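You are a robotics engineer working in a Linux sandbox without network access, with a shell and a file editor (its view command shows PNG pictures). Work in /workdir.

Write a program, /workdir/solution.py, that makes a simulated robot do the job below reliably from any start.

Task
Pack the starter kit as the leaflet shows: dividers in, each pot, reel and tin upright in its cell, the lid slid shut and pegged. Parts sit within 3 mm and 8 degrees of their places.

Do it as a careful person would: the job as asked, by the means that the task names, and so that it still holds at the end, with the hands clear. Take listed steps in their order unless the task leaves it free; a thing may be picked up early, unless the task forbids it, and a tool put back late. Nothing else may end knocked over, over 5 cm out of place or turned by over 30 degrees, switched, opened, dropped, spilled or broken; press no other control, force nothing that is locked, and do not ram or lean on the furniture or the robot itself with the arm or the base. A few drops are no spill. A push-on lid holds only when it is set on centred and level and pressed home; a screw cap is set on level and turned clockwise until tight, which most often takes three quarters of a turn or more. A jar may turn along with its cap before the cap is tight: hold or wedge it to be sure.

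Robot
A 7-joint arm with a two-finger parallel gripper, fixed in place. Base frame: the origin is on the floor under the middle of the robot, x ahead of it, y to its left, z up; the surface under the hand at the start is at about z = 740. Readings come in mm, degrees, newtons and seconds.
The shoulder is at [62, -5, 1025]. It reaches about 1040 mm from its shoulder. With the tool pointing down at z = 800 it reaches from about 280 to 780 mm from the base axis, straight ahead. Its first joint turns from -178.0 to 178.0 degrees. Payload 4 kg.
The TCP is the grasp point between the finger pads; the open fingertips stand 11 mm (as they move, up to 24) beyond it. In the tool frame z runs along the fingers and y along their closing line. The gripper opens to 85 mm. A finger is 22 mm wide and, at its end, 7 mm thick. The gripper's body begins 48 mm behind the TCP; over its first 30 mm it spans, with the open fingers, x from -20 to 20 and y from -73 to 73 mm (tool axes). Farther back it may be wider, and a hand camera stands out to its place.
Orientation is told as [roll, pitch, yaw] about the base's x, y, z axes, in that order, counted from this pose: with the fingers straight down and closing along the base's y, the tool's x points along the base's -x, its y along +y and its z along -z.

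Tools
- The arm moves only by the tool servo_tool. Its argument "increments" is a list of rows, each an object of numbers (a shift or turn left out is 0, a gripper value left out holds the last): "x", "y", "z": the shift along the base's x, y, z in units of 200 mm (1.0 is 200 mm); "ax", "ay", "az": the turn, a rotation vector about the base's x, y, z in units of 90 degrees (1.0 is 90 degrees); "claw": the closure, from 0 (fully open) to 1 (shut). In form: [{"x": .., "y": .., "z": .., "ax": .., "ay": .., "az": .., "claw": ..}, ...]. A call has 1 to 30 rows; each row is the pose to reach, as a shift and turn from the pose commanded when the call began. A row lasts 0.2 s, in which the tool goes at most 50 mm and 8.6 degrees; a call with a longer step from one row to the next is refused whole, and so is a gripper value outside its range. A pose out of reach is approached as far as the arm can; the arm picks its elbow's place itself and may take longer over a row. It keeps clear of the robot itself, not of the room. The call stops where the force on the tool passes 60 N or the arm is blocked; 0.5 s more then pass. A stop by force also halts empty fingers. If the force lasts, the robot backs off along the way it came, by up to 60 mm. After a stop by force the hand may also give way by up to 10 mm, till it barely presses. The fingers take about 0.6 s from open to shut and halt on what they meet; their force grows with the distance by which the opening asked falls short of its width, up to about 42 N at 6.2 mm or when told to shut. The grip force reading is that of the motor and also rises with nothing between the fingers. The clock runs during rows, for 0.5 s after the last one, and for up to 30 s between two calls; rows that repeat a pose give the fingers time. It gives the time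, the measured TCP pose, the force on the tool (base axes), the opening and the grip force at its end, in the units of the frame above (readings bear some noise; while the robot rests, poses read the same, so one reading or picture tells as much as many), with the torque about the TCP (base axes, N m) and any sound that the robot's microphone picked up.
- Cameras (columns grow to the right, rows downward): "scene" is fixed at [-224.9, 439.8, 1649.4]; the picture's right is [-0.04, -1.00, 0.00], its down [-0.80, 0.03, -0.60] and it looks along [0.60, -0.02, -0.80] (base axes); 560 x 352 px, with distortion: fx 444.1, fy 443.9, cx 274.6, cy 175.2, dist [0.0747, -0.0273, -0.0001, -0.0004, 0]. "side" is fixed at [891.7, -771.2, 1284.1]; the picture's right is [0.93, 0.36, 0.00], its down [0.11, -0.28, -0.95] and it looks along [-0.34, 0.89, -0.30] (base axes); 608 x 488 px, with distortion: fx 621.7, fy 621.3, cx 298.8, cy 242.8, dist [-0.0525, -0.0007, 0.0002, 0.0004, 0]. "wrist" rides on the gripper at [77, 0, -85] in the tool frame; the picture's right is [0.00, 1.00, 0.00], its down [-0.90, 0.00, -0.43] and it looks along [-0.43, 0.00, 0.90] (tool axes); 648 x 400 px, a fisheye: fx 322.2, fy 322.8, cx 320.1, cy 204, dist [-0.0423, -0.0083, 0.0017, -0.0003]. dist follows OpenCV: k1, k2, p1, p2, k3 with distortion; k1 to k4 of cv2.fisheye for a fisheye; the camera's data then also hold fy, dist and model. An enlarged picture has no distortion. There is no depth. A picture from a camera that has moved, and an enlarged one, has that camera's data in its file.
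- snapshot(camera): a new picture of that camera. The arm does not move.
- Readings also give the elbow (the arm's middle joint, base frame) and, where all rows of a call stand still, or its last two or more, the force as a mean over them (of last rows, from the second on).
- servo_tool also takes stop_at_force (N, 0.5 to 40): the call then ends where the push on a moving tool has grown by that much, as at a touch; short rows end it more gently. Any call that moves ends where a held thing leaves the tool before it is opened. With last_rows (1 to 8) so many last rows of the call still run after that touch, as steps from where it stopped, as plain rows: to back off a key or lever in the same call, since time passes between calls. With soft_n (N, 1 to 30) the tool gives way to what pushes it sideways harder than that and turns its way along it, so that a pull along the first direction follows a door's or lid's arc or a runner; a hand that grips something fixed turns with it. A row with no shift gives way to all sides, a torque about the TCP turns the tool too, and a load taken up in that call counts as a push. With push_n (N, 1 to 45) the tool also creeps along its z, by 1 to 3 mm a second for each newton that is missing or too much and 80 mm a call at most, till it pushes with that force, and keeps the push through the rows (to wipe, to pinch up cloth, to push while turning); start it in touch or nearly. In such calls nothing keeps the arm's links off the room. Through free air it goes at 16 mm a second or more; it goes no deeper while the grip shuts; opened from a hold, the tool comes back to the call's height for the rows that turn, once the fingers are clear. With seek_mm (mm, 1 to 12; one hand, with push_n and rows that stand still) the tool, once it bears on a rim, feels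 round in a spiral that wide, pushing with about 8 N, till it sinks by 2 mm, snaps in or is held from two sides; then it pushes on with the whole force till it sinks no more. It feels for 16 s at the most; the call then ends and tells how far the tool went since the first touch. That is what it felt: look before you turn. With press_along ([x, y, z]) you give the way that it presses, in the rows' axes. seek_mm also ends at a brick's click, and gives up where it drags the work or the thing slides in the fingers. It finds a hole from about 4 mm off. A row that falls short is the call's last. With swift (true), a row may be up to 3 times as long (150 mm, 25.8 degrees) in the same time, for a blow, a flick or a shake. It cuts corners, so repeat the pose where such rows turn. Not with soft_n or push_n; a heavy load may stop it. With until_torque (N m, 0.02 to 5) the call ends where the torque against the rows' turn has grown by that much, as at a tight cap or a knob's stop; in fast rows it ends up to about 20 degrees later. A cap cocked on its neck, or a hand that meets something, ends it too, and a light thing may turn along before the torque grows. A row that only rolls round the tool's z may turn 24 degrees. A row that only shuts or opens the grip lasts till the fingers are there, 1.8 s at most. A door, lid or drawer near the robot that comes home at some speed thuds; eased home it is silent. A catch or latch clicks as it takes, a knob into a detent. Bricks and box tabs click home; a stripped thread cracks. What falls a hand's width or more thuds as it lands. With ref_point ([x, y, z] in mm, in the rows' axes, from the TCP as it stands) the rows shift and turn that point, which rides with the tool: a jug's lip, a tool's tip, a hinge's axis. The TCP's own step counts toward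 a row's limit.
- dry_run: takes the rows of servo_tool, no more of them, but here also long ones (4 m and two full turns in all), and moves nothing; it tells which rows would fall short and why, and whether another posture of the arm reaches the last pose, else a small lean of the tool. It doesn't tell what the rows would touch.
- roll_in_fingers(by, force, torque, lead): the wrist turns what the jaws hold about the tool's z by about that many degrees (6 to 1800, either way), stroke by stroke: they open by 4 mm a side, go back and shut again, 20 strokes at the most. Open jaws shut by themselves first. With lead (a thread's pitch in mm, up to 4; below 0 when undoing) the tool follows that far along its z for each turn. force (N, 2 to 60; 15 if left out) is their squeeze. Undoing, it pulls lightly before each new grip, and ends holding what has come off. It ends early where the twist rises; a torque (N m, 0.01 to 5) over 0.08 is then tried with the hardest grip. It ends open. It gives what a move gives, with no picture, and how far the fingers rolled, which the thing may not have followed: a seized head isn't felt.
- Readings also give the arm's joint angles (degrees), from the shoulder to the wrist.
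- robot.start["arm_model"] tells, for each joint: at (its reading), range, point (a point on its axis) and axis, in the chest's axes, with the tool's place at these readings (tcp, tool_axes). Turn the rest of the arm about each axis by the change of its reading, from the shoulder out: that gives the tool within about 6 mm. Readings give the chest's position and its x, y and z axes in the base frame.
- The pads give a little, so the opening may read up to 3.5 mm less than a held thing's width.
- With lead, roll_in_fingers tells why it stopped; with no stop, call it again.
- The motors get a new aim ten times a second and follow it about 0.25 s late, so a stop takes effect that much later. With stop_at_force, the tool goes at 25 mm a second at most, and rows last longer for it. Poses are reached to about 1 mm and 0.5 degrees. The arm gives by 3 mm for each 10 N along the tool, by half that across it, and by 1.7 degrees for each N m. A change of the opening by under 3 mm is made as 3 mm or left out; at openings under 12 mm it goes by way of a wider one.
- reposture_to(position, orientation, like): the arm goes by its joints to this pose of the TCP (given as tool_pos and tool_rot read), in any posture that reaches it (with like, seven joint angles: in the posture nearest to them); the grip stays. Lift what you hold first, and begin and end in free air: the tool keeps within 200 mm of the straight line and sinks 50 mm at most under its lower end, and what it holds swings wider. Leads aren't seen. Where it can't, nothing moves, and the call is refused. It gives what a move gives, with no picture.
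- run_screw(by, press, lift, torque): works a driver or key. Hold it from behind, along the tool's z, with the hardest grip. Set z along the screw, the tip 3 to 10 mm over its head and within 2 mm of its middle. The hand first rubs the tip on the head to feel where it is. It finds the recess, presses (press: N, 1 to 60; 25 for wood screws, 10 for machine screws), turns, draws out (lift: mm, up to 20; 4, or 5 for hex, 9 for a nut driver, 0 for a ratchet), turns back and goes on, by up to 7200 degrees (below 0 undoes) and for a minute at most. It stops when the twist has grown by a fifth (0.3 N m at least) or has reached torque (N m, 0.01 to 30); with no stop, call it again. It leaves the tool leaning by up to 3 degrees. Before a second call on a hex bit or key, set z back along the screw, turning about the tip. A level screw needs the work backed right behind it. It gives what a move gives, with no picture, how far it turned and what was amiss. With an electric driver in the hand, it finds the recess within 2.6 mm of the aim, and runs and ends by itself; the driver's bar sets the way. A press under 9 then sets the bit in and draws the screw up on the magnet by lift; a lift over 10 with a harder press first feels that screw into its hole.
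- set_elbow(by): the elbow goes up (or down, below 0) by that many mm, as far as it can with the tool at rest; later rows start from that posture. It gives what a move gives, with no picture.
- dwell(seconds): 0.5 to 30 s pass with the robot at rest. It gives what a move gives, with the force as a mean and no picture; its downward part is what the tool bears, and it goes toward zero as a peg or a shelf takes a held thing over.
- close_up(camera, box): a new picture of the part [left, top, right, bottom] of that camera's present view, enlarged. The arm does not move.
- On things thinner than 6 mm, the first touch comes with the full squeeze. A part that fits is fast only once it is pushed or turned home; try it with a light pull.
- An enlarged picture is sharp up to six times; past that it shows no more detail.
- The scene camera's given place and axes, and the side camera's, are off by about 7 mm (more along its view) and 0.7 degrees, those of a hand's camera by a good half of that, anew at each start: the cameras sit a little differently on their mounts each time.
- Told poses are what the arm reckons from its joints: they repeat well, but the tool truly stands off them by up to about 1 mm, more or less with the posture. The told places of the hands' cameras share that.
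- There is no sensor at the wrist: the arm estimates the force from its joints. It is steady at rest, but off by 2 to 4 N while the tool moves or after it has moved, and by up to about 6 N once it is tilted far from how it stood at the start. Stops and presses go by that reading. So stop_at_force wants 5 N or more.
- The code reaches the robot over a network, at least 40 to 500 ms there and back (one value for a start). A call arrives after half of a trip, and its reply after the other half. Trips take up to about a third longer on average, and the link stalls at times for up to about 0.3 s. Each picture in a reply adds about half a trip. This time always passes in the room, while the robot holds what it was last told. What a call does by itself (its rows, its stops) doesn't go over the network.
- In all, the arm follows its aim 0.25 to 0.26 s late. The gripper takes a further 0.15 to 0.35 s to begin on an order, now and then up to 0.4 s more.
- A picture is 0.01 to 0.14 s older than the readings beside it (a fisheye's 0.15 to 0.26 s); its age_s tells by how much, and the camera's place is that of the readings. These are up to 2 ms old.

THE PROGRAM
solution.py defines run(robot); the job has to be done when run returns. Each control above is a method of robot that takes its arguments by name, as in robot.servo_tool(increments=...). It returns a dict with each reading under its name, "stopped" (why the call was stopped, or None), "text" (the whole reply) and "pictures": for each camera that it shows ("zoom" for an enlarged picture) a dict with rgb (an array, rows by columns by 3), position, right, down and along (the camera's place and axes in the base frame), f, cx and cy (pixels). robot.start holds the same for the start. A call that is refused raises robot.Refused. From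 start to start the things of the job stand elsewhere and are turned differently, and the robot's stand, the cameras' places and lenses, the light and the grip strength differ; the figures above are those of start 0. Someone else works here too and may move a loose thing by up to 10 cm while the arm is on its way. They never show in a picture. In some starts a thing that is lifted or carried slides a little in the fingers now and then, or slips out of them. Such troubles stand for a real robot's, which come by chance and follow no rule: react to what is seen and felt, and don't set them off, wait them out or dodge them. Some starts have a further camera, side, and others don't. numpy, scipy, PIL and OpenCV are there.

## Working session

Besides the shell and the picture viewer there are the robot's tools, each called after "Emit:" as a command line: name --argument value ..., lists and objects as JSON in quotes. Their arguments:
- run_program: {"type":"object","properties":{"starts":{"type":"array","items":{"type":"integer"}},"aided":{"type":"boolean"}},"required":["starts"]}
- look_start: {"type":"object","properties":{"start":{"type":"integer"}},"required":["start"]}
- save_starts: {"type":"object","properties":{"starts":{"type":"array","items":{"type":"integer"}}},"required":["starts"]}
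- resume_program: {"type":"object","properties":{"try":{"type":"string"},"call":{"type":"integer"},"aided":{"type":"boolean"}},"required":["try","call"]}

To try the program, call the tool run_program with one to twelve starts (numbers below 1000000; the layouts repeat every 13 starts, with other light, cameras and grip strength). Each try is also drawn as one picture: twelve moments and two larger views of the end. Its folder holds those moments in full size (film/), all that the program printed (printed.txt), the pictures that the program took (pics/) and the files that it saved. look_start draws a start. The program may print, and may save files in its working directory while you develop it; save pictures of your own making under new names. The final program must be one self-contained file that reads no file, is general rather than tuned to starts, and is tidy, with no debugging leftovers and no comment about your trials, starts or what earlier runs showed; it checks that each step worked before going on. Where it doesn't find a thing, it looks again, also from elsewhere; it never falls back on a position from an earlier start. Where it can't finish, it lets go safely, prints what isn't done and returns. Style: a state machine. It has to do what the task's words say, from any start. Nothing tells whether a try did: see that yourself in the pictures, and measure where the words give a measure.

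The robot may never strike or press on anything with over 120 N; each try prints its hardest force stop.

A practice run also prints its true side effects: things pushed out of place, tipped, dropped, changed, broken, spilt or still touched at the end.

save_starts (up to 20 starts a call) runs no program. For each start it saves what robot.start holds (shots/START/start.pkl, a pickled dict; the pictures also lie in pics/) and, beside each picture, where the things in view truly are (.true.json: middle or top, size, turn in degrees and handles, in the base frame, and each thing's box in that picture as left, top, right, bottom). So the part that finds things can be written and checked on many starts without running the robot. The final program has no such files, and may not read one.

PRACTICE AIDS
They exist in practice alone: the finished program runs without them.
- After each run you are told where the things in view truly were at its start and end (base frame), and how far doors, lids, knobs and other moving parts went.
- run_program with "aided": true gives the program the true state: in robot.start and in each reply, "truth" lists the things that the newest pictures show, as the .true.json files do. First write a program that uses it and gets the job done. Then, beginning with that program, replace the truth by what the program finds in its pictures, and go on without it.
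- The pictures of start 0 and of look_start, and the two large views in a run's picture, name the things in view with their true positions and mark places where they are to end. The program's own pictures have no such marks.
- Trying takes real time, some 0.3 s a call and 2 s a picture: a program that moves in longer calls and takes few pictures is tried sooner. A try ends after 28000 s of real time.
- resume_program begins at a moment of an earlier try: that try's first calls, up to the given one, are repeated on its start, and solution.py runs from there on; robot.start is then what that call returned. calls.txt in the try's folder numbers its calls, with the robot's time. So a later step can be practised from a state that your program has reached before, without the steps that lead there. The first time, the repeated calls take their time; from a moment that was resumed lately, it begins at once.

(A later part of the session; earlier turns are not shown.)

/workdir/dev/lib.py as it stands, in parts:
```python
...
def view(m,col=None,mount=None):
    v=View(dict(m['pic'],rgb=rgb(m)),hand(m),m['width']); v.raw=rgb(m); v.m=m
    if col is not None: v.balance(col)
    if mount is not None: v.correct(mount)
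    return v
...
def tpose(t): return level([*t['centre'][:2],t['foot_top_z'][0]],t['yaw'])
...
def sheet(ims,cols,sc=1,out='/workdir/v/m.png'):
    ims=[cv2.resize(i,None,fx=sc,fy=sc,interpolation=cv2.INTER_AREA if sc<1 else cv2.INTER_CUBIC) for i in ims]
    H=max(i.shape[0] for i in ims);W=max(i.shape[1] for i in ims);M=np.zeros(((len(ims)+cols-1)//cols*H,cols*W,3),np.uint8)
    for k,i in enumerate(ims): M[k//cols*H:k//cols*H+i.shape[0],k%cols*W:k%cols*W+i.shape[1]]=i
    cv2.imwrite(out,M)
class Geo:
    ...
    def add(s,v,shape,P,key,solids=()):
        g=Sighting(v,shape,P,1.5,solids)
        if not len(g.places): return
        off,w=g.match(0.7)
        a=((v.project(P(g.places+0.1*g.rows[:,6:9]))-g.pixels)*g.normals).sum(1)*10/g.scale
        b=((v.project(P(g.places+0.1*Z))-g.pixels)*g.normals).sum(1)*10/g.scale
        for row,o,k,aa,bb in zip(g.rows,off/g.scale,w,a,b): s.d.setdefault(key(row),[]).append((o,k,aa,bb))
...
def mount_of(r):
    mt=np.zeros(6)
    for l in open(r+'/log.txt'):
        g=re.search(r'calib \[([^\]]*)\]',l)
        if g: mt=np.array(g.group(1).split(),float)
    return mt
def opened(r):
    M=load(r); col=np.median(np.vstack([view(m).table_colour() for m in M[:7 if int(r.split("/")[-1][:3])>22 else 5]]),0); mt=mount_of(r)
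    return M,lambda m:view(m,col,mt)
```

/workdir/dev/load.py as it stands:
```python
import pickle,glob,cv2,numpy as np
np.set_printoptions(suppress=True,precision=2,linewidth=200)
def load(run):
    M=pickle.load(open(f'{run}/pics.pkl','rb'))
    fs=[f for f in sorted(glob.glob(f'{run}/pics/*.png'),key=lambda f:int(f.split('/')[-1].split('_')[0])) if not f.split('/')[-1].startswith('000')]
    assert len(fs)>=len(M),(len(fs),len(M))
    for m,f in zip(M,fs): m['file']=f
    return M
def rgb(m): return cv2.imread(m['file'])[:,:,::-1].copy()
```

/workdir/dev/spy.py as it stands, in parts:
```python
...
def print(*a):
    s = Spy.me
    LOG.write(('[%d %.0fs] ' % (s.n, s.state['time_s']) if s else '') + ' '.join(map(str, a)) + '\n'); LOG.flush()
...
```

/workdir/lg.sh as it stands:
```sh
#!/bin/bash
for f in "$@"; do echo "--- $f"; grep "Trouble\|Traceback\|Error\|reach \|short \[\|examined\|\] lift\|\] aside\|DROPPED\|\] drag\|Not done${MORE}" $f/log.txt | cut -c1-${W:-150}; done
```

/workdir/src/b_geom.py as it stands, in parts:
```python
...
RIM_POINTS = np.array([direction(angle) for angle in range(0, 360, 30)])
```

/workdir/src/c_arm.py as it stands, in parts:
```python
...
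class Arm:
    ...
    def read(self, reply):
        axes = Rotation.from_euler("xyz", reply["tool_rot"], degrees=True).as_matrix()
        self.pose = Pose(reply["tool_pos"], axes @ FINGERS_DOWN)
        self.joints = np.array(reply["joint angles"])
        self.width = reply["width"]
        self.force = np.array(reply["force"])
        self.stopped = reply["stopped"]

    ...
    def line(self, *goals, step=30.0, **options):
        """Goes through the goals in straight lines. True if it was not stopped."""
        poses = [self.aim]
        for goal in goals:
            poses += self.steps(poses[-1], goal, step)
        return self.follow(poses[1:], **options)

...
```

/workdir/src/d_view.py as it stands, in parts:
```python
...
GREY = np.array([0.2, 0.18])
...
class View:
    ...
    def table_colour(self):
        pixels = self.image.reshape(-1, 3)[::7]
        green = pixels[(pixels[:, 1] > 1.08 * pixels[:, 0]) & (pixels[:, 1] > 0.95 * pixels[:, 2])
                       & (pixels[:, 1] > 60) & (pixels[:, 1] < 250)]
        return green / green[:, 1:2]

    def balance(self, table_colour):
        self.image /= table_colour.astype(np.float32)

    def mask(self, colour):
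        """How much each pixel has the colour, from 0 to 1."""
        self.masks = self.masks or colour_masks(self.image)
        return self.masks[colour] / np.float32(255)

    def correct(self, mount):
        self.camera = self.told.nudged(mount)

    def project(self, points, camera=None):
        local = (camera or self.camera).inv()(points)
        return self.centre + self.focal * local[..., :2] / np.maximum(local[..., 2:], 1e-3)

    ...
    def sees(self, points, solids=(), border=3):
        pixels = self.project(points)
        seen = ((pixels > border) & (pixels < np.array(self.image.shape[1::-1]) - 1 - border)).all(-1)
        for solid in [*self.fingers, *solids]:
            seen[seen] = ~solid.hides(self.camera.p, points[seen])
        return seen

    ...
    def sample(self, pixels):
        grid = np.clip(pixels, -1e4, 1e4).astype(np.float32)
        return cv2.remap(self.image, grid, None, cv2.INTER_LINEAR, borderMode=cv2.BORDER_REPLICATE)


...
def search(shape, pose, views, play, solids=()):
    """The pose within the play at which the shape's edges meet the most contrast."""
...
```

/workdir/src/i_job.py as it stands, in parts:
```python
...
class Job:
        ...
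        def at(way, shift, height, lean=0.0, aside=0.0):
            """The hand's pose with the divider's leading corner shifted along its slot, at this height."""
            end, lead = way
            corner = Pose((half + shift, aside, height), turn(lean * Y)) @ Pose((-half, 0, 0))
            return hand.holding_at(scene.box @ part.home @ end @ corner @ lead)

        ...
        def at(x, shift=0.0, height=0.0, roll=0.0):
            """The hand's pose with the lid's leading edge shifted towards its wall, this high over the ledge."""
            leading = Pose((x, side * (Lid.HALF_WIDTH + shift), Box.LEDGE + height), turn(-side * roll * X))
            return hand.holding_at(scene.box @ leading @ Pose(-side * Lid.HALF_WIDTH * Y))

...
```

```bash
cd /workdir && MORE='\|clear \|victims\|likeness\|rings' W=130 ./lg.sh runs/039_start323 runs/039_start324 runs/039_start326
```

```text
--- runs/039_start323
[0 0s] victims ['lid', 'peg']
[226 428s] lift 5.1 lean 30 50 74 [-0.  -7.5 29.3] [0.0, 0.5, -0.9]
[231 438s] aside [204.  613.3 740. ] [0.0, 0.0, 1.0] lean 30
[241 469s] rings [0.9230769230769231, 0.0]
[250 484s] DROPPED lid [213.2 610.  905. ]
[250 484s] Trouble: the lid slipped out of the fingers.
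[278 541s] likeness 0.96 0.00
[278 541s] examined [212.7 610.4 760. ] merit 1.48 at [209. 612. 752.] tilt 0  | err [-1.  1.  0.] true tilt 0
[282 557s] rings [0.6561086131976201, 0.0]
[306 604s] lift 6.8 lean 55 16.0 32.0 [-16.1   0.    8.2] [0.8, 0.0, 0.6]
[314 620s] aside [331.1 597.8 748. ] [-1.0, 0.0, 0.0] lean 35
[320 637s] lift 2.4 lean 40 16.0 32.0 [18.8  0.  33.5] [-0.8, 0.0, -0.6]
[330 658s] DROPPED peg [388.8 531.6 911.3]
[330 658s] Trouble: the peg slipped out of the fingers.
[359 714s] examined [394.3 533.1 760. ] merit 1.01 at [258.9 630.2 748. ] tilt 90  | err [-0.1  0.2  0. ] true tilt 91
[368 748s] examined [251.  634.5 760. ] merit 1.15 at [257.4 630.6 748. ] tilt 90  | err [-1.6  0.6  0. ] true tilt 91
[370 766s] lift 6.1 lean 0 16.0 32.0 [21.4  0.  22.5] [-1.0, 0.0, -0.0]
[376 776s] aside [267.9 628.9 748. ] [1.0, 0.0, 0.0] lean 0
[382 790s] lift 2.1 lean 40 16.0 32.0 [18.8  0.  33.5] [-0.8, 0.0, -0.6]
--- runs/039_start324
[0 0s] victims ['lid', 'peg']
[218 420s] lift 9.5 lean 50 14 38 [14.2  0.  29.7] [-0.8, 0.0, -0.6]
[224 432s] aside [392.7 564.3 740. ] [0.0, 0.0, 1.0] lean 50
[236 467s] rings [0.9230769230769231, 0.0]
[245 482s] DROPPED lid [398.6 560.  905. ]
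[245 482s] Trouble: the lid slipped out of the fingers.
[271 536s] likeness 0.97 0.00
[271 536s] examined [398.6 559.9 760. ] merit 1.46 at [390.8 564.4 752. ] tilt 0  | err [ 0.8 -0.6  0. ] true tilt 0
[275 551s] rings [0.9230769230769231, 0.0]
[300 598s] lift 6.5 lean 55 16.0 32.0 [-16.1   0.    8.2] [0.8, 0.0, 0.6]
[308 614s] aside [430.7 542.5 748. ] [-1.0, 0.0, 0.0] lean 35
[316 635s] lift 2.4 lean 40 16.0 32.0 [18.8  0.  33.5] [-0.8, 0.0, -0.6]
[326 656s] DROPPED peg [538.5 340.3 920.6]
[326 656s] Trouble: the peg slipped out of the fingers.
[352 706s] examined [542.9 339.7 760. ] merit 0.67 at [580.2 320.6 756.9] tilt 180 box | err [  9.2  14.6 -47.1] true tilt 91
[352 706s] Trouble: no room or reach to take the peg.
[377 776s] examined [580.2 320.6 760. ] merit 0.82 at [570.7 305.7 804. ] tilt 90 box | err [-0.3 -0.3  0. ] true tilt 91
[388 824s] examined [471.6 388.3 760. ] merit 0.61 at [591.1 314.5 751.9] tilt 37 box | err [ 20.1   8.5 -52.1] true tilt 91
[399 860s] examined [427.6 325.8 760. ] merit 0.74 at [571.  305.5 804. ] tilt 90 box | err [ 0.  -0.5  0. ] true tilt 91
[399 860s] drag [-25.1  -6.1   0. ] [569.8 314.7 813. ]
[414 912s] examined [569.8 314.7 760. ] merit 0.85 at [556.6 302.1 804. ] tilt 90 box | err [-0.4 -0.9  0. ] true tilt 91
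[425 951s] examined [471.5 388.3 760. ] merit 0.53 at [563.2 330.  749.3] tilt 90 box | err [  6.2  27.  -54.7] true tilt 91
[435 984s] examined [427.  325.2 760. ] merit 0.56 at [557.  301.6 804. ] tilt 90 box | err [-0.  -1.4  0. ] true tilt 91
[435 984s] drag [ 8.4 -0.2  0. ] [555. 311. 813.]
[449 1025s] examined [555. 311. 760.] merit 0.86 at [561.1 300.6 804. ] tilt 90 box | err [-0.9 -0.4  0. ] true tilt 91
[460 1068s] examined [472.6 389.3 760. ] merit 0.47 at [608.2 300.1 765.4] tilt 90 box | err [ 46.2  -0.9 -38.6] true tilt 91
[471 1105s] examined [422.9 322.  760. ] merit 0.51 at [561.8 300.6 804. ] tilt 90 box | err [-0.2 -0.4  0. ] true tilt 91
[471 1105s] lift 17.0 lean 0 16.0 20.0 [21.4  0.  22.5] [-1.0, 0.0, -0.0]
[475 1124s] aside [505.  448.3 748. ] [1.0, 0.0, 0.0] lean 0
[481 1138s] lift 2.2 lean 40 16.0 32.0 [18.8  0.  33.5] [-0.8, 0.0, -0.6]
--- runs/039_start326
[0 0s] victims ['lid', 'peg']
[179 371s] Trouble: the clasp tin slipped out of the fingers.
[205 427s] likeness 0.00 0.15
[205 427s] examined [408.8 455.9 760. ] merit 0.97 at [398.5 458.3 760. ] tilt 0  | err [-0.5  1.3  1. ] true tilt 0
[211 445s] Trouble: the clasp tin slipped out of the fingers.
[236 500s] likeness 0.00 0.18
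[236 500s] examined [399.  455.9 760. ] merit 1.03 at [399.4 476.  760. ] tilt 0  | err [0.4 0.  1. ] true tilt 0
[268 574s] Trouble: the white reel slipped out of the fingers.
[293 631s] examined [420.7 685.3 760. ] merit 1.12 at [394.9 719.2 760. ] tilt 0  | err [-0.1  0.2  0. ] true tilt 0
[322 694s] lift 5.1 lean 40 14 38 [11.9  0.  31.3] [-0.6, 0.0, -0.8]
[327 702s] aside [407.3 555.2 740. ] [0.0, 0.0, 1.0] lean 40
[338 736s] rings [0.9230769230769231, 0.0]
[347 753s] DROPPED lid [452.7 526.2 905.4]
[347 753s] Trouble: the lid slipped out of the fingers.
[372 809s] likeness 0.98 0.00
[372 809s] examined [453.1 526.3 760. ] merit 1.38 at [443.8 531.8 752. ] tilt 0  | err [0.8 0.8 0. ] true tilt 0
[376 828s] rings [0.9230769230769231, 0.0]
[399 877s] lift 5.9 lean 55 16.0 32.0 [-16.1   0.    8.2] [0.8, 0.0, 0.6]
[406 889s] aside [556.9 167.3 748. ] [-1.0, 0.0, 0.0] lean 35
[414 911s] lift 2.5 lean 40 16.0 32.0 [18.8  0.  33.5] [-0.8, 0.0, -0.6]
[424 930s] DROPPED peg [572.9 138.4 877.4]
[424 930s] Trouble: the peg slipped out of the fingers.
[450 985s] examined [568.4 145.9 760. ] merit 1.04 at [620.3 238.5 745.3] tilt 90 box | err [65.3 65.5 -2.7] true tilt 91
[460 1020s] examined [626.2 245.3 760. ] merit 1.07 at [554.3 173.8 748. ] tilt 90  | err [-0.7  0.8  0. ] true tilt 91
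[462 1038s] lift 2.5 lean 40 16.0 32.0 [18.8  0.  33.5] [-0.8, 0.0, -0.6]
[470 1054s] Trouble: the peg slipped out of the fingers.
[497 1114s] examined [558.1 165.7 760. ] merit 1.07 at [555.7 175.4 748. ] tilt 90  | err [-0.3  1.4  0. ] true tilt 91
[499 1130s] lift 2.5 lean 40 16.0 32.0 [18.8  0.  33.5] [-0.8, 0.0, -0.6]
```

```bash
cd /workdir && awk -F'[][ ]' '$2<=95' runs/039_start325/log.txt | cut -c1-190 | grep -v "== choose" | head -60; awk -F'[][ ]' '$2>=145 && $2<=176' runs/039_start325/log.txt | cut -c1-150 | grep  "box\|rack"; python - <<'EOF'
import pickle
M=pickle.load(open('/workdir/runs/039_start325/pics.pkl','rb'))
last=None
for m in M[:60]:
    for t in m['truth']:
        if 'kit box' in t['name'] and (t['centre'],t['yaw'])!=last: print(m['n'],m['time_s'],t['centre'],t['yaw']); last=t['centre'],t['yaw']
EOF
```

```text
[0 0s] victims ['lid', 'peg']
[0 0s] == begin None
[2 7s] == survey None
[3 11s] reposture refused [ 65.4   9.4 -48.8  93.9  10.4  58.   -8.7]  for u in s.truth]]; s.known = s.truth; s.last = r; s.n += 1
    return self._answer()
           ~~~~~~~~~~~~^^

[7 17s] repostured [82.1  5.5 -2.5 94.8  0.4 57.7 -0.3]
[18 31s] repostured [14.6  5.6 -0.9 94.7  0.3 58.   0.1]
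[19 31s] leaflet 0.77 [ 92.9 380.4 740. ] -38.51616480379302
[19 31s] found box [0.38, 0.31] 0.52 err [-23.1 -22.7   0. ] 0.7
[33 60s] calib [-2.9  8.   1.6 -0.3 -0.2  0. ] [0.7, 0.29, 0.11, 0.02, 0.29, 0.34] err [-40.1 -69.    0. ] -0.6
[33 60s] Trouble: the box was not where it had been seen.
[33 60s] == recover None
[34 62s] == survey None
[48 84s] reposture refused [ 59.   16.1 -70.9  93.2  22.6  61.1 -19.6]  for u in s.truth]]; s.known = s.truth; s.last = r; s.n += 1
    return self._answer()
           ~~~~~~~~~~~~^^

[50 86s] leaflet 0.77 [ 87.9 420.4 740. ] -41.01616480379302
[50 86s] found box [0.38, 0.34] 0.44 err [-21.3 -21.2   0. ] 0.2
[64 117s] calib [ 2.9 -0.5 -3.5  0.4 -0.   0.2] [0.72, 0.68, 0.62, 0.72, 0.61, 0.59] err [-7.7 -9.4  0. ] 0.1
[64 117s] == survey None
[78 140s] reposture refused [ 69.2   7.5 -35.4  94.2   6.3  57.6  -5.3]  for u in s.truth]]; s.known = s.truth; s.last = r; s.n += 1
    return self._answer()
           ~~~~~~~~~~~~^^

[80 141s] leaflet 0.81 [-32.1 500.4 740. ] -41.01616480379302
[80 141s] found box [0.38, 0.33] 0.70 err [ -8.6 -10.    0. ] 0.2
[80 141s] found purple [2.24, 1.24, 0.99]
[80 141s] found green [2.31, 1.16, 0.44]
[80 141s] found yellow [1.35, 0.8, 0.37]
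[80 141s] found red [2.34, 0.82, 0.87]
[80 141s] found blue [2.46, 0.39, 0.54]
[80 141s] found pink [2.4, 0.85]
[80 141s] found white [2.45, 2.05, 0.74, 0.98]
[80 141s] hole [0.6800000071525574, 0.1899999976158142]
[80 141s] found rack [0.89, 0.55] 0.73 err [-0.9  0.5  0. ] 0.5
[80 141s] found lid [0.85, 0.44, 0.42] [0.64, 1.16, 0.3, 0.29, 0.21, 0.23] 0.69 err [-1.5  1.7  0. ] -0.1 [-0.13744732721443143]
[80 141s] found block 0.89 err [0.4 0.4 0. ] -87.0
[80 141s] found peg [1.04, 0.54, 0.45, 0.44, 0.31, 0.1] [array([ -2.6,   1.9, -16. ])]
[80 141s] == look_into_rack None
[82 160s] rack 0.73 long divider [0.85, 0.03, 0.43, 0.33]
[82 160s] rack 0.73 short divider [0.05, 0.91, 0.72]
[82 160s] rack 0.73 short divider [0.05, 0.72]
[82 160s] rack 0.73 short divider [0.05, 0.72]
[82 160s] == examine short divider
[93 183s] examined [551. 255. 760.] merit 0.78 at [511.7 212.5 758.5] tilt 10  | err [  4.7 -10.5  -0.5] true tilt 0
    return self._answer()
           ~~~~~~~~~~~~^^
[145 343s] turn box (50, 0, 0, 0, 0, -70) [-6.  56.5 74.5] []
[147 349s] box 0.76 [-8.3  0.3] 0.02 err [-3.2 -3.7  0. ] 0.2
[157 372s] box 0.76 [7.8 0.3] 0.66 err [-12.    3.5   0. ] -0.2
[165 386s] box 0.74 [-0.5 -0. ] -0.04 err [-11.5   3.4   0. ] -0.2
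5 12.1 [493.0, 476.0, 771.0] 50.0
25 47.0 [505.0, 522.0, 771.0] 51.0
157 372.5 [475.0, 478.0, 771.0] -18.0
178 411.3 [476.0, 477.0, 771.0] -18.0
229 511.1 [477.0, 479.0, 771.0] -17.0
```

```bash
cd /workdir && cat src/g_find.py
```

```text
# ---------------------------------------------------------------- finding things

def amount(views, colour, points, solids=()):
    """How much of the colour the views show at these points."""
    values = [view.mask(colour)[tuple(view.project(points[view.sees(points, solids)]).round().astype(int).T[::-1])]
              for view in views]
    return float(np.concatenate(values + [[0.0]]).mean())


def patch(x, y, weight=1.0, hole=None):
    """A piece of a template: a rectangle (ranges x and y) that adds its mean, without an inner one."""
    def inside(u, v, x, y):
        return (x[0] <= u) & (u <= x[1]) & (y[0] <= v) & (v <= y[1])
    return weight, lambda u, v: inside(u, v, x, y) & ~(inside(u, v, *hole) if hole else np.False_)


def frame(x, y, width, weight=1.0):
    return patch((-x - width, x + width), (-y - width, y + width), weight, ((-x, x), (-y, y)))


def band(inner, outer, weight=1.0):
    return weight, lambda u, v: (inner <= np.hypot(u, v)) & (np.hypot(u, v) <= outer)


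class Chart:
    """Views laid on level planes over a grid round a point, for finding things by their colours."""

    def __init__(self, views, middle, span=1300.0, cell=2.5):
        self.views, self.cell = views, cell
        steps = np.arange(-span / 2, span / 2, cell)
        self.grid = np.stack(np.meshgrid(middle[0] + steps, middle[1] + steps, [TABLE]), -1)[:, :, 0]
        self.clear = [1 - view.cover(view.fingers, 3) for view in views]
        self.inside = np.ones(self.grid.shape[:2], bool)

    def hide(self, bodies):
        """From now on leaves out the pixels that show these bodies."""
        for view, clear in zip(self.views, self.clear):
            clear *= 1 - view.cover(bodies, 3)

    def layers(self, colour, height):
        """Per view: the colour's mask on the plane at this height over the table, and where it is seen."""
        for view, clear in zip(self.views, self.clear):
            pixels = view.project(self.grid + height * Z).clip(-1e4, 1e4).astype(np.float32)
            yield (cv2.remap(picture, pixels, None, cv2.INTER_LINEAR) for picture in (view.mask(colour) * clear, clear))

    def layer(self, colour, height):
        """The views' mean, with a share of the best one, since glare may bleach a colour in the others."""
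        masks, seen = np.array([list(pair) for pair in self.layers(colour, height)]).swapaxes(0, 1)
        return (0.7 * masks.sum(0) / np.maximum(seen.sum(0), 0.5) + 0.3 * masks.max(0)) * self.inside

    def away_from(self, bodies, gap, height=3.0):
        """The cells that lie farther than the gap from all of the bodies."""
        points = self.grid[1::3, 1::3] + height * Z
        gaps = np.min([body.distance(points) for body in bodies] + [np.full(points.shape[:2], 1e3)], 0)
        return cv2.resize(gaps, self.grid.shape[1::-1]) > gap

    def find(self, layer, template, size, yaws=(0,), count=1, apart=30.0):
        """The best matches of a template of this radius, as (score, pose on the table)."""
        steps = np.arange(-int(size / self.cell), int(size / self.cell) + 1) * self.cell
        offsets = np.stack(np.meshgrid(steps, steps, [0.0]), -1)[:, :, 0]
        scores = []
        for yaw in yaws:
            u, v, _ = np.moveaxis(offsets @ turn(yaw * Z), -1, 0)
            kernel = sum(weight * piece(u, v) / piece(u, v).sum() for weight, piece in template)
            scores.append(cv2.filter2D(layer.astype(np.float32), -1, kernel, borderType=cv2.BORDER_CONSTANT))
        best, which, found = np.max(scores, 0), np.argmax(scores, 0), []
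        for _ in range(count):
            index = np.unravel_index(best.argmax(), best.shape)
            found.append((float(best[index]), level(self.grid[index], yaws[which[index]])))
            best[np.linalg.norm(self.grid - self.grid[index], axis=2) < apart] = -9
        return found


class Table:
    """The table top as far as it was seen: its outline, its bare parts and the walls behind it."""

    def __init__(self, chart, shoulder):
        self.corner, self.cell = chart.grid[0, 0], chart.cell
        bare = np.max([next(pair) for pair in chart.layers("table", 0)], 0) > 0.5
        solid = cv2.morphologyEx(bare.astype(np.uint8), cv2.MORPH_OPEN, np.ones((9, 9), np.uint8))
        _, labels, stats, _ = cv2.connectedComponentsWithStats(solid)
        areas = np.r_[0, stats[1:, cv2.CC_STAT_AREA]]
        if areas.max() * self.cell ** 2 < 300 ** 2:
            raise Trouble("the table was not found")
        hull = cv2.convexHull(cv2.findNonZero((areas[labels] > areas.max() / 8).astype(np.uint8)))
        self.inside = cv2.fillConvexPoly(np.zeros_like(solid), hull, 1) > 0
        self.bare = cv2.morphologyEx(bare.astype(np.uint8), cv2.MORPH_CLOSE, np.ones((4, 4), np.uint8)) > 0
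        corners = chart.grid[tuple(cv2.approxPolyDP(hull, 3, True)[:, 0, ::-1].T)]
        normals = unit(np.cross(Z, np.roll(corners, -1, 0) - corners))
        normals *= np.sign(((corners.mean(0) - corners) * normals).sum(1))[:, None]
        self.walls = [(corner, normal) for corner, normal in zip(corners, normals) if (shoulder - corner) @ normal > 250]
        self.margins = None

    def distance(self, points):
        """To the nearest wall."""
        return np.min([(points - corner) @ normal for corner, normal in self.walls]
                      + [np.full(points.shape[:-1], np.inf)], 0)

    def account_for(self, chart, bodies):
        """What is known to stand on the table doesn't count as clutter, nor does what it hides."""
        free = (self.bare | ~chart.away_from(bodies, 35)) & self.inside
        within, beyond = (cv2.distanceTransform(side.astype(np.uint8), cv2.DIST_L2, 5) for side in (free, ~free))
        self.margins = self.cell * (within - beyond)

    def cells(self, points):
        index = np.rint((points - self.corner)[..., :2] / self.cell).astype(int).clip(0, len(self.inside) - 1)
        return index[..., 1], index[..., 0]

    def holds(self, points):
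        return self.inside[self.cells(points)].all()

    def margin(self, points):
        """To the table's edge or the nearest clutter; below 0 beyond them."""
        return self.margins[self.cells(points)]

    def shows_in(self, view):
        """For each pixel: does it look at the table or at something on it?"""
        rays = view.rays(np.stack(np.indices(view.image.shape[:2])[::-1], -1))
        return self.inside[self.cells(view.camera.p + rays * (TABLE - view.camera.p[2]) / rays[..., 2:].clip(max=-0.01))]


def best_fit(shape, poses, views, play, solids=()):
    """Of several guesses the one that fits the views best, as (pose, share)."""
    return max((locate(shape, pose, views, play, solids) for pose in poses), key=lambda found: found[1])


REEL_HOLE = 0.4


def hole_depth(views, top):
    """How much darker the middle of a pot's top is than its rim: a reel has a hole there, the tin print."""
    depths = [0.0]
    for view in views:
        points = top + np.array([[shift + radius * RIM_POINTS for radius in (2.2, 14)]
                                 for shift in np.vstack([0 * Z, 1.5 * RIM_POINTS, 3 * RIM_POINTS])])
        if view.sees(points.reshape(-1, 3)).all():
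            light = view.sample(view.project(points.reshape(len(points), -1, 3)))[..., 1].reshape(points.shape[:3])
            depths.append(1 - light[:, 0].max(1).min() / np.median(light[:, 1]))
    return max(depths)


def brown_share(shape, pose, views, solids=()):
    """How well a divider at this pose agrees with the views: its upper face is brown up to its ends, and no farther."""
    up = pose.R[2]
    face = shape.centre + (2 * np.sign(up[1]) * Y if abs(up[1]) > 0.5 else 14 * np.sign(up[2]) * Z)
    along = np.arange(3, shape.length / 2 - 1, 3.0)
    beyond = shape.length / 2 + np.arange(4, 20, 3.0)
    inner, outer = (amount(views, "brown", pose(face + np.outer(np.r_[-x, x], X)), solids) for x in (along, beyond))
    return inner - outer


def ring_share(pose, views):
    """How much brass there is where the ring of a lid at this pose would be."""
    return amount(views, "brass", pose(Lid.RING + 5.5 * RIM_POINTS))


class Survey:
    """Finds the things on the table in a sweep of wide views, and enters them in the scene."""

    def __init__(self, scene, views, middle, shoulder):
        self.scene, self.views, self.shoulder = scene, views, shoulder
        self.chart = Chart(views, middle)
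        scene.table = Table(self.chart, shoulder)
        self.chart.inside = scene.table.inside
        self.facing = heading(middle - shoulder)
        self.find_leaflet()
        self.find_box()

    def find_leaflet(self):
        template = [patch((-205, 205), (5, 60)), patch((-230, 230), (-30, -5), -1),
                    patch((-250, -225), (0, 15), -0.2), patch((225, 250), (0, 15), -0.2)]
        (score, pose), = self.chart.find(self.chart.layer("other", 0), template, 260,
                                         self.facing - np.arange(30, 151, 2.5))
        print('leaflet %.2f' % score, pose.p, pose.yaw)  #D
        if score > 0.6:
            self.scene.leaflet = pose
        if self.scene.leaflet is not None:
            self.chart.hide([body.placed(self.scene.leaflet) for body in LEAFLET])

    def find_box(self):
        template = [frame(110, 50, 10), frame(132, 72, 15, -0.7)]
        found = self.chart.find(self.chart.layer("wood", 60), template, 175, range(0, 180, 4), 2, 150)
        guesses = [pose @ end for _, pose in found for end in ENDS]
        if self.scene.box is not None:
            guesses = [pose for pose in guesses if abs(wrap(pose.yaw - self.scene.box.yaw)) < 90] + [self.scene.box]
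        pose, share = best_fit(Box, guesses, self.views, flat(10, 4))
        print('found box', [round(score, 2) for score, _ in found], '%.2f' % share, err(pose, 'kit box'))  #D
        if share < 0.3:
            raise Trouble("the box was not found")
        self.scene.move_box(pose)

    def find_parts(self):
        """Each thing that is found is hidden from the searches that follow."""
        scene, chart = self.scene, self.chart
        before = {part: part.pose for part in scene.parts[len(scene.dividers):] if not part.packed and part.pose}
        for part in before:
            part.lost_at, part.pose = part.centre, None
        chart.hide(bodies_of(scene.pots))
        self.find_pots()
        chart.hide([Box.OUTSIDE.placed(scene.box)])
        self.find_rack()
        self.find_lid()
        self.find_peg_block()
        self.find_peg()
        for part, pose in before.items():
            if part.pose is None or abs(pose.R[2, 2]) < 0.99:
                part.pose, part.in_doubt = pose, True
        scene.table.account_for(chart, [Box.OUTSIDE.placed(scene.box), *scene.things()])

    def find_pots(self):
        scene, views = self.scene, self.views
        for colour in ("purple", "green", "yellow", "red", "blue", "pink", "white"):
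            wanted = [part for part in scene.pots if part.shape.colour == colour and not part.packed]
            if not wanted:
                continue
            layer = self.chart.layer(colour, 41) * (scene.table.distance(self.chart.grid) > 60)
            shape, found = wanted[-1].shape, []
            for score, pose in self.chart.find(layer, [band(0, 17), band(24, 30, -0.8)], 32, count=len(wanted) + 2):
                if score > 0.15:
                    pose, _ = locate(shape.tops[0], pose.at_height(scene.ground(pose.p)), views, flat(7))
                    found.append((score + 2 * fit(shape, pose, views, flat(0), solids=scene.walls())[1], pose))
            print('found', colour, [round(score, 2) for score, _ in found])  #D
            found = [pose for _, pose in sorted(found, key=lambda entry: -entry[0])[:len(wanted)]]
            if len(wanted) > 1:
                depths = [hole_depth(views, pose.p + 40 * Z) for pose in found] + [REEL_HOLE] * (2 - len(found))
                print('hole', np.round(depths, 2).tolist())  #D
                wanted.sort(key=lambda part: part.shape.is_reel == (depths[0] < depths[1]))
            for part, pose in zip(wanted, found):
                part.pose = pose
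            self.chart.hide(bodies_of(wanted))

    def find_rack(self):
        found = self.chart.find(self.chart.layer("dark", 8), [patch((-38, 38), (-68, 68)), frame(46, 76, 10, -0.8)],
                                105, range(0, 180, 4), 2, 120)
        pose, share = best_fit(Rack, [pose for _, pose in found], self.views, flat(6, 4))
        print('found rack', [round(score, 2) for score, _ in found], '%.2f' % share, err(pose, 'divider rack'))  #D
        if share > 0.3:
            self.scene.rack = pose
            self.chart.hide([Rack.FILLED.placed(pose)])

    def find_lid(self):
        part, chart = self.scene.lid, self.chart
        if part.packed:
            return
        template = [frame(112, 50.5, 5), patch((-22, 22), (-5, 5), 0.25), frame(100, 38, 8, -0.6), frame(122, 60, 8, -0.6)]
        found = chart.find(np.maximum(chart.layer("line", 4), chart.layer("dark", 12) * 0.5),
                           template, 150, range(0, 180, 3), 3, 60)
        fits = [locate(part.shape, pose @ end, self.views, flat(7, 3)) for _, pose in found for end in ENDS]
        scores = [share + 0.5 * ring_share(pose, self.views) for pose, share in fits]
        pose, share = fits[np.argmax(scores)]
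        print('found lid', [round(score, 2) for score, _ in found], np.round(scores, 2).tolist(), '%.2f' % share, err(pose, 'lid'), [wrap(pose.yaw - t['yaw']) for t in true('sliding')])  #D
        part.pose = pose if share > 0.35 else None
        chart.hide(bodies_of([part]))

    def find_peg_block(self):
        template = [patch((-18, 18), (-18, 18)), frame(27, 27, 8, -1.2)]
        (score, pose), = self.chart.find(self.chart.layer("dark", 20), template, 52, range(0, 90, 6))
        print('found block %.2f' % score, err(pose, 'peg block'))  #D
        if score > 0.5:
            self.scene.peg_block = pose
            self.chart.hide([PEG_BLOCK.placed(pose)])

    def find_peg(self):
        part, chart = self.scene.peg, self.chart
        if part.packed:
            return
        lone = chart.find(chart.layer("other", 9), [band(0, 6), band(17, 28, -1.5)], 30, count=6)
        found = sorted(((score + amount(self.views, "brass", pose(9 * Z + 5 * RIM_POINTS))
                         - np.linalg.norm(pose.p - self.scene.box.p) / 800, pose) for score, pose in lone),
                       key=lambda entry: -entry[0])
        print('found peg', np.round([score for score, _ in found], 2).tolist(), [found[0][1].p - t['centre'] for t in true('locking')])  #D
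        part.pose = found[0][1] @ Pose(Peg.height * Z, turn(180 * X)) if found[0][0] > 0.3 else None
```

```bash
cd /workdir && cat > dev/t38.py <<'EOF'
exec(open('/workdir/dev/lib.py').read())
import sys
r=sys.argv[1]; M,vw=opened(r); ims=[]
col=np.median(np.vstack([view(m).table_colour() for m in M[:7]]),0); print(col)
for k in map(int,sys.argv[2].split(',')):
    v=vw(M[k]); print(k,M[k]['n'],M[k]['tag'],v.raw.mean((0,1)))
    ims.append(cv2.resize(v.raw[:,:,::-1],(430,430)))
    ims.append(cv2.resize((np.dstack([v.mask('table')*.6,v.mask('brown'),v.mask('wood')])*255).astype(np.uint8),(430,430)))
ims=ims[::2]+ims[1::2]
sheet(ims,len(ims)//2)
EOF
python dev/t38.py runs/039_start325 2,3,9
```

```text
[0.82 1.   0.92]
2 10  [117.78 128.72 112.28]
3 12  [145.46 161.34 144.04]
9 25  [141.82 151.75 132.08]
```

View /workdir/v/m.png

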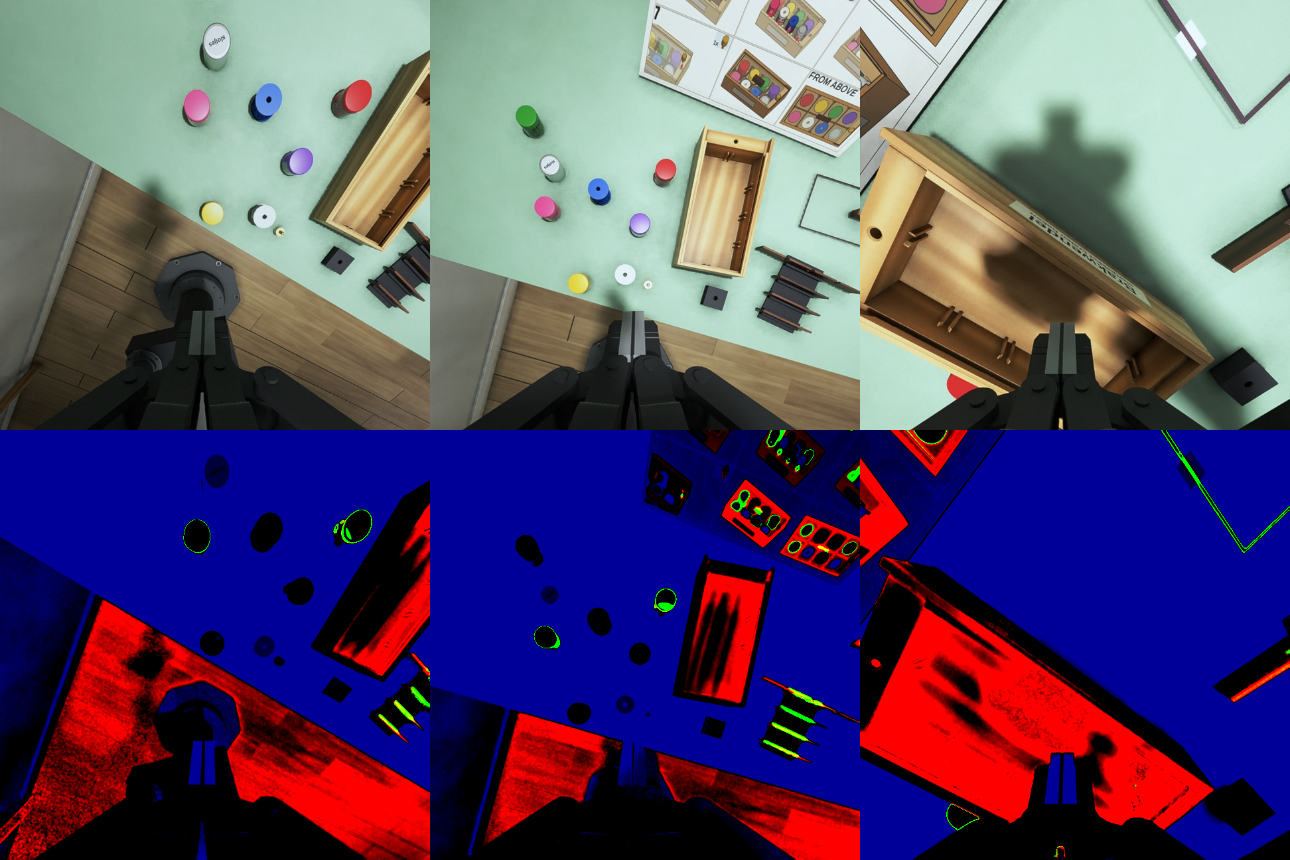

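```bash
cd /workdir && cat > dev/t39.py <<'EOF'
import os; os.environ['OMP_NUM_THREADS']='1'; os.environ['OPENBLAS_NUM_THREADS']='1'
exec(open('/workdir/dev/lib.py').read())
import sys, multiprocessing as mp
cv2.setNumThreads(0)
def one(r):
    try: M=load(r)
    except Exception: return
    M=M[:7]
    if len(M)<7 or M[0]['time_s']>40 or M[0]['pic']['f']>360: return
    V=[view(m) for m in M]; col=np.median(np.vstack([v.table_colour() for v in V]),0); mt=mount_of(r)
    out={'run':r[5:],'col':col}
    for v in V: v.balance(col); v.correct(mt)
    def ch(name,pts):
        S=[]
        for v in V:
            T=[t for t in v.m['truth'] if name in t['name']]
            if not T: continue
            P=tpose(T[0])(pts); P=P[v.sees(P)]
            if len(P): S.append(v.sample(v.project(P)[None])[0])
        if not S: return np.full(3,np.nan)
        S=np.vstack(S); L=np.log(S+6*np.exp([GREY[0],0,GREY[1]])); return np.r_[np.median(L[:,::2]-L[:,1:2]-GREY,0),np.median(S[:,1])]
    out['rim']=ch('kit box',np.array([(x,y,63) for x in range(-100,90,10) for y in (-56.5,56.5)]))
    for n in ('red','yellow','green','purple','pink','blue','white'): out[n]=ch(n,40*Z+12*RIM_POINTS)
    out['div']=ch('short',np.array([(x,0,28) for x in range(-40,41,5)]))
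    px=np.vstack([v.image.reshape(-1,3)[::11] for v in V]); L=np.log(px+6); c=L[:,::2]-L[:,1:2]
    out['tab']=np.median(px[(np.abs(c)<0.04).all(1),1])
    g=re.search(r'found box \[([\d.]+)',open(r+'/log.txt').read()); out['score']=float(g.group(1)) if g else np.nan
    return out
R={}
for r in sorted(_g.glob('runs/0[2-9]*')):
    if int(r[5:8])>22: R.setdefault(r.split('start')[1],r)
with mp.Pool(2) as p: O=[o for o in p.map(one,list(R.values()),1) if o]
pickle.dump(O,open('/tmp/cols.pkl','wb'))
f=lambda a:'%5.2f %5.2f'%tuple(a[:2])
for o in sorted(O,key=lambda o:o['rim'][0]): print(o['run'][4:].ljust(9),'%.2f'%o['score'],f(np.log(o['col'][::2])),'T%3.0f'%o['tab'],'| rim',f(o['rim']),'%3.0f'%o['rim'][2],'| red',f(o['red']),'| blu',f(o['blue']),'| yel',f(o['yellow']),'| wh',f(o['white']))
EOF
python dev/t39.py
```

```text
start325  0.38 -0.19 -0.09 T207 | rim  0.08 -0.41 190 | red  1.09 -0.05 | blu -0.51  0.49 | yel  0.00 -0.82 | wh -0.06 -0.06
start313  0.67 -0.17 -0.15 T226 | rim  0.15 -0.45 199 | red  1.35 -0.07 | blu -0.41  0.58 | yel  0.01 -1.13 | wh -0.03 -0.04
start77   0.63 -0.12 -0.22 T178 | rim  0.16 -0.43 167 | red  1.23 -0.02 | blu -0.43  0.71 | yel  0.09 -1.41 | wh -0.06  0.02
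start326  0.71 -0.22 -0.15 T206 | rim  0.17 -0.45 190 | red  1.39 -0.06 | blu -0.43  0.60 | yel  0.09 -1.13 | wh -0.01 -0.05
start88   0.76 -0.17 -0.22 T219 | rim  0.18 -0.44 203 | red  1.07 -0.01 | blu -0.52  0.80 | yel  0.18 -1.47 | wh -0.03  0.03
start322  0.81 -0.17 -0.18 T172 | rim  0.18 -0.44 160 | red  1.16 -0.02 | blu -0.55  0.80 | yel  0.19 -1.58 | wh -0.02 -0.03
start89   0.78 -0.18 -0.21 T199 | rim  0.19 -0.49 166 | red  1.13 -0.02 | blu -0.48  0.71 | yel  0.14 -1.42 | wh -0.04  0.01
start320  0.88 -0.21 -0.25 T188 | rim  0.23 -0.47 161 | red  1.34 -0.03 | blu -0.43  0.71 | yel  0.17 -1.47 | wh -0.00 -0.00
start87   0.91 -0.19 -0.20 T195 | rim  0.23 -0.42 157 | red  1.16 -0.01 | blu -0.47  0.78 | yel  0.22 -1.58 | wh  0.00 -0.02
start307  0.85 -0.16 -0.15 T172 | rim  0.24 -0.42 151 | red  1.38 -0.01 | blu -0.41  0.72 | yel  0.20 -1.48 | wh -0.00 -0.03
start317  0.95 -0.18 -0.24 T164 | rim  0.24 -0.45 145 | red  1.18 -0.00 | blu -0.48  0.80 | yel  0.27 -1.72 | wh -0.00  0.01
start85   0.87 -0.21 -0.18 T192 | rim  0.25 -0.48 154 | red  1.12 -0.02 | blu -0.44  0.66 | yel  0.25 -1.66 | wh  0.01 -0.01
start315  0.98 -0.19 -0.12 T189 | rim  0.25 -0.41 173 | red  1.38 -0.01 | blu -0.40  0.71 | yel  0.13 -1.34 | wh  0.01 -0.05
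start316  0.89 -0.24 -0.16 T194 | rim  0.25 -0.51 161 | red  1.18 -0.03 | blu -0.55  0.79 | yel  0.11 -1.00 | wh -0.00 -0.02
start308  0.82 -0.26 -0.12 T221 | rim  0.25 -0.44 188 | red  1.13  0.00 | blu -0.47  0.74 | yel  0.17 -1.49 | wh  0.06 -0.06
start74   0.91 -0.21 -0.18 T185 | rim  0.26 -0.45 145 | red  1.26 -0.02 | blu -0.49  0.79 | yel  0.25 -1.72 | wh  0.01 -0.03
start90   0.92 -0.23 -0.18 T178 | rim  0.26 -0.42 161 | red  1.26 -0.01 | blu -0.33  0.73 | yel  0.26 -1.62 | wh  0.02 -0.01
start301  0.87 -0.22 -0.22 T190 | rim  0.26 -0.48 152 | red  1.40 -0.04 | blu -0.54  0.81 | yel  0.16 -1.32 | wh  0.01 -0.00
start78   0.92 -0.20 -0.19 T189 | rim  0.27 -0.47 159 | red  1.31 -0.02 | blu -0.42  0.76 | yel  0.23 -1.32 | wh  0.00 -0.00
start309  0.96 -0.26 -0.12 T173 | rim  0.27 -0.43 152 | red  1.10 -0.01 | blu -0.54  0.81 | yel  0.30 -1.51 | wh  0.03 -0.05
start312  0.91 -0.21 -0.21 T163 | rim  0.28 -0.49 136 | red  1.31 -0.01 | blu -0.44  0.78 | yel  0.22 -1.28 | wh  0.00  0.01
start324  0.92 -0.27 -0.14 T176 | rim  0.28 -0.44 143 | red  1.23 -0.00 | blu -0.41  0.72 | yel  0.28 -1.55 | wh  0.04 -0.04
start311  0.91 -0.20 -0.25 T179 | rim  0.29 -0.45 148 | red  1.32 -0.00 | blu -0.38  0.76 | yel  0.28 -1.65 | wh  0.02  0.01
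start305  0.89 -0.18 -0.18 T182 | rim  0.29 -0.46 141 | red  1.39 -0.00 | blu -0.40  0.75 | yel  0.25 -1.52 | wh  0.00 -0.03
start321  0.84 -0.26 -0.12 T188 | rim  0.29 -0.46 135 | red  1.19  0.01 | blu -0.48  0.79 | yel  0.27 -1.52 | wh  0.01 -0.04
start310  0.95 -0.23 -0.22 T164 | rim  0.29 -0.46 137 | red  1.15  0.02 | blu -0.43  0.78 | yel  0.27 -1.46 | wh  0.02 -0.01
start319  0.87 -0.19 -0.20 T157 | rim  0.30 -0.46 129 | red  1.17  0.01 | blu -0.41  0.76 | yel  0.30 -1.58 | wh  0.02 -0.01
start318  0.93 -0.25 -0.17 T165 | rim  0.31 -0.45 134 | red  1.41 -0.00 | blu -0.38  0.73 | yel  0.27 -1.39 | wh  0.04 -0.04
start303  0.93 -0.27 -0.15 T164 | rim  0.31 -0.48 130 | red  1.22  0.02 | blu -0.52  0.82 | yel  0.19 -1.07 | wh  0.01 -0.01
start314  0.92 -0.27 -0.19 T155 | rim  0.32 -0.51 128 | red  1.46 -0.02 | blu -0.55  0.83 | yel  0.28 -1.29 | wh  0.04 -0.02
start304  0.93 -0.24 -0.18 T158 | rim  0.33 -0.45 125 | red  1.21  0.00 | blu -0.48  0.81 | yel  0.32 -1.56 | wh  0.04 -0.02
start323  0.85 -0.20 -0.24 T148 | rim  0.33 -0.44 124 | red  1.09  0.03 | blu -0.41  0.79 | yel  0.29 -1.35 | wh  0.02  0.00
start302  0.94 -0.24 -0.25 T147 | rim  0.33 -0.42 126 | red  1.29  0.02 | blu -0.43  0.79 | yel  0.29 -1.39 | wh  0.04 -0.00
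start82   0.91 -0.13 -0.29 T139 | rim  0.34 -0.48 112 | red  1.28  0.02 | blu -0.49  0.85 | yel  0.20 -1.11 | wh  0.02  0.01
start306  0.88 -0.20 -0.30 T140 | rim  0.34 -0.43 121 | red  1.20  0.03 | blu -0.40  0.81 | yel  0.34 -1.57 | wh  0.04  0.02
```

```bash
cd /workdir && cat > dev/t40.py <<'EOF'
exec(open('/workdir/dev/lib.py').read())
import sys
ims=[]
for s in sys.argv[1:]:
    r=sorted(_g.glob('runs/0[23]*_start'+s))[0]; M=load(r)[:13]
    im=np.zeros((2,260,300),np.float32)
    for m in M:
        x=cv2.GaussianBlur(rgb(m).astype(np.float32),(0,0),1.2)[:480:2,::2].reshape(-1,3); L=np.log(x+6)
        for k in (0,1):
            c=L[:,2*k]-L[:,1]; np.add.at(im[k],((130-c*200-60*k).astype(int).clip(0,259),x[:,1].astype(int)),1)
    im=np.vstack(list(im)); im=(np.log1p(im)/np.log(800)).clip(0,1)*255; im=cv2.cvtColor(im.astype(np.uint8),cv2.COLOR_GRAY2BGR)
    for y in (130,260+70): cv2.line(im,(0,y),(255,y),(0,0,160))
    cv2.line(im,(255,0),(255,520),(0,160,0)); cv2.putText(im,s,(5,15),0,0.5,(0,255,255)); ims.append(im)
sheet(ims,4)
EOF
python dev/t40.py 325 313 77 326 315 323 306 322
```

```text
(no output)
```

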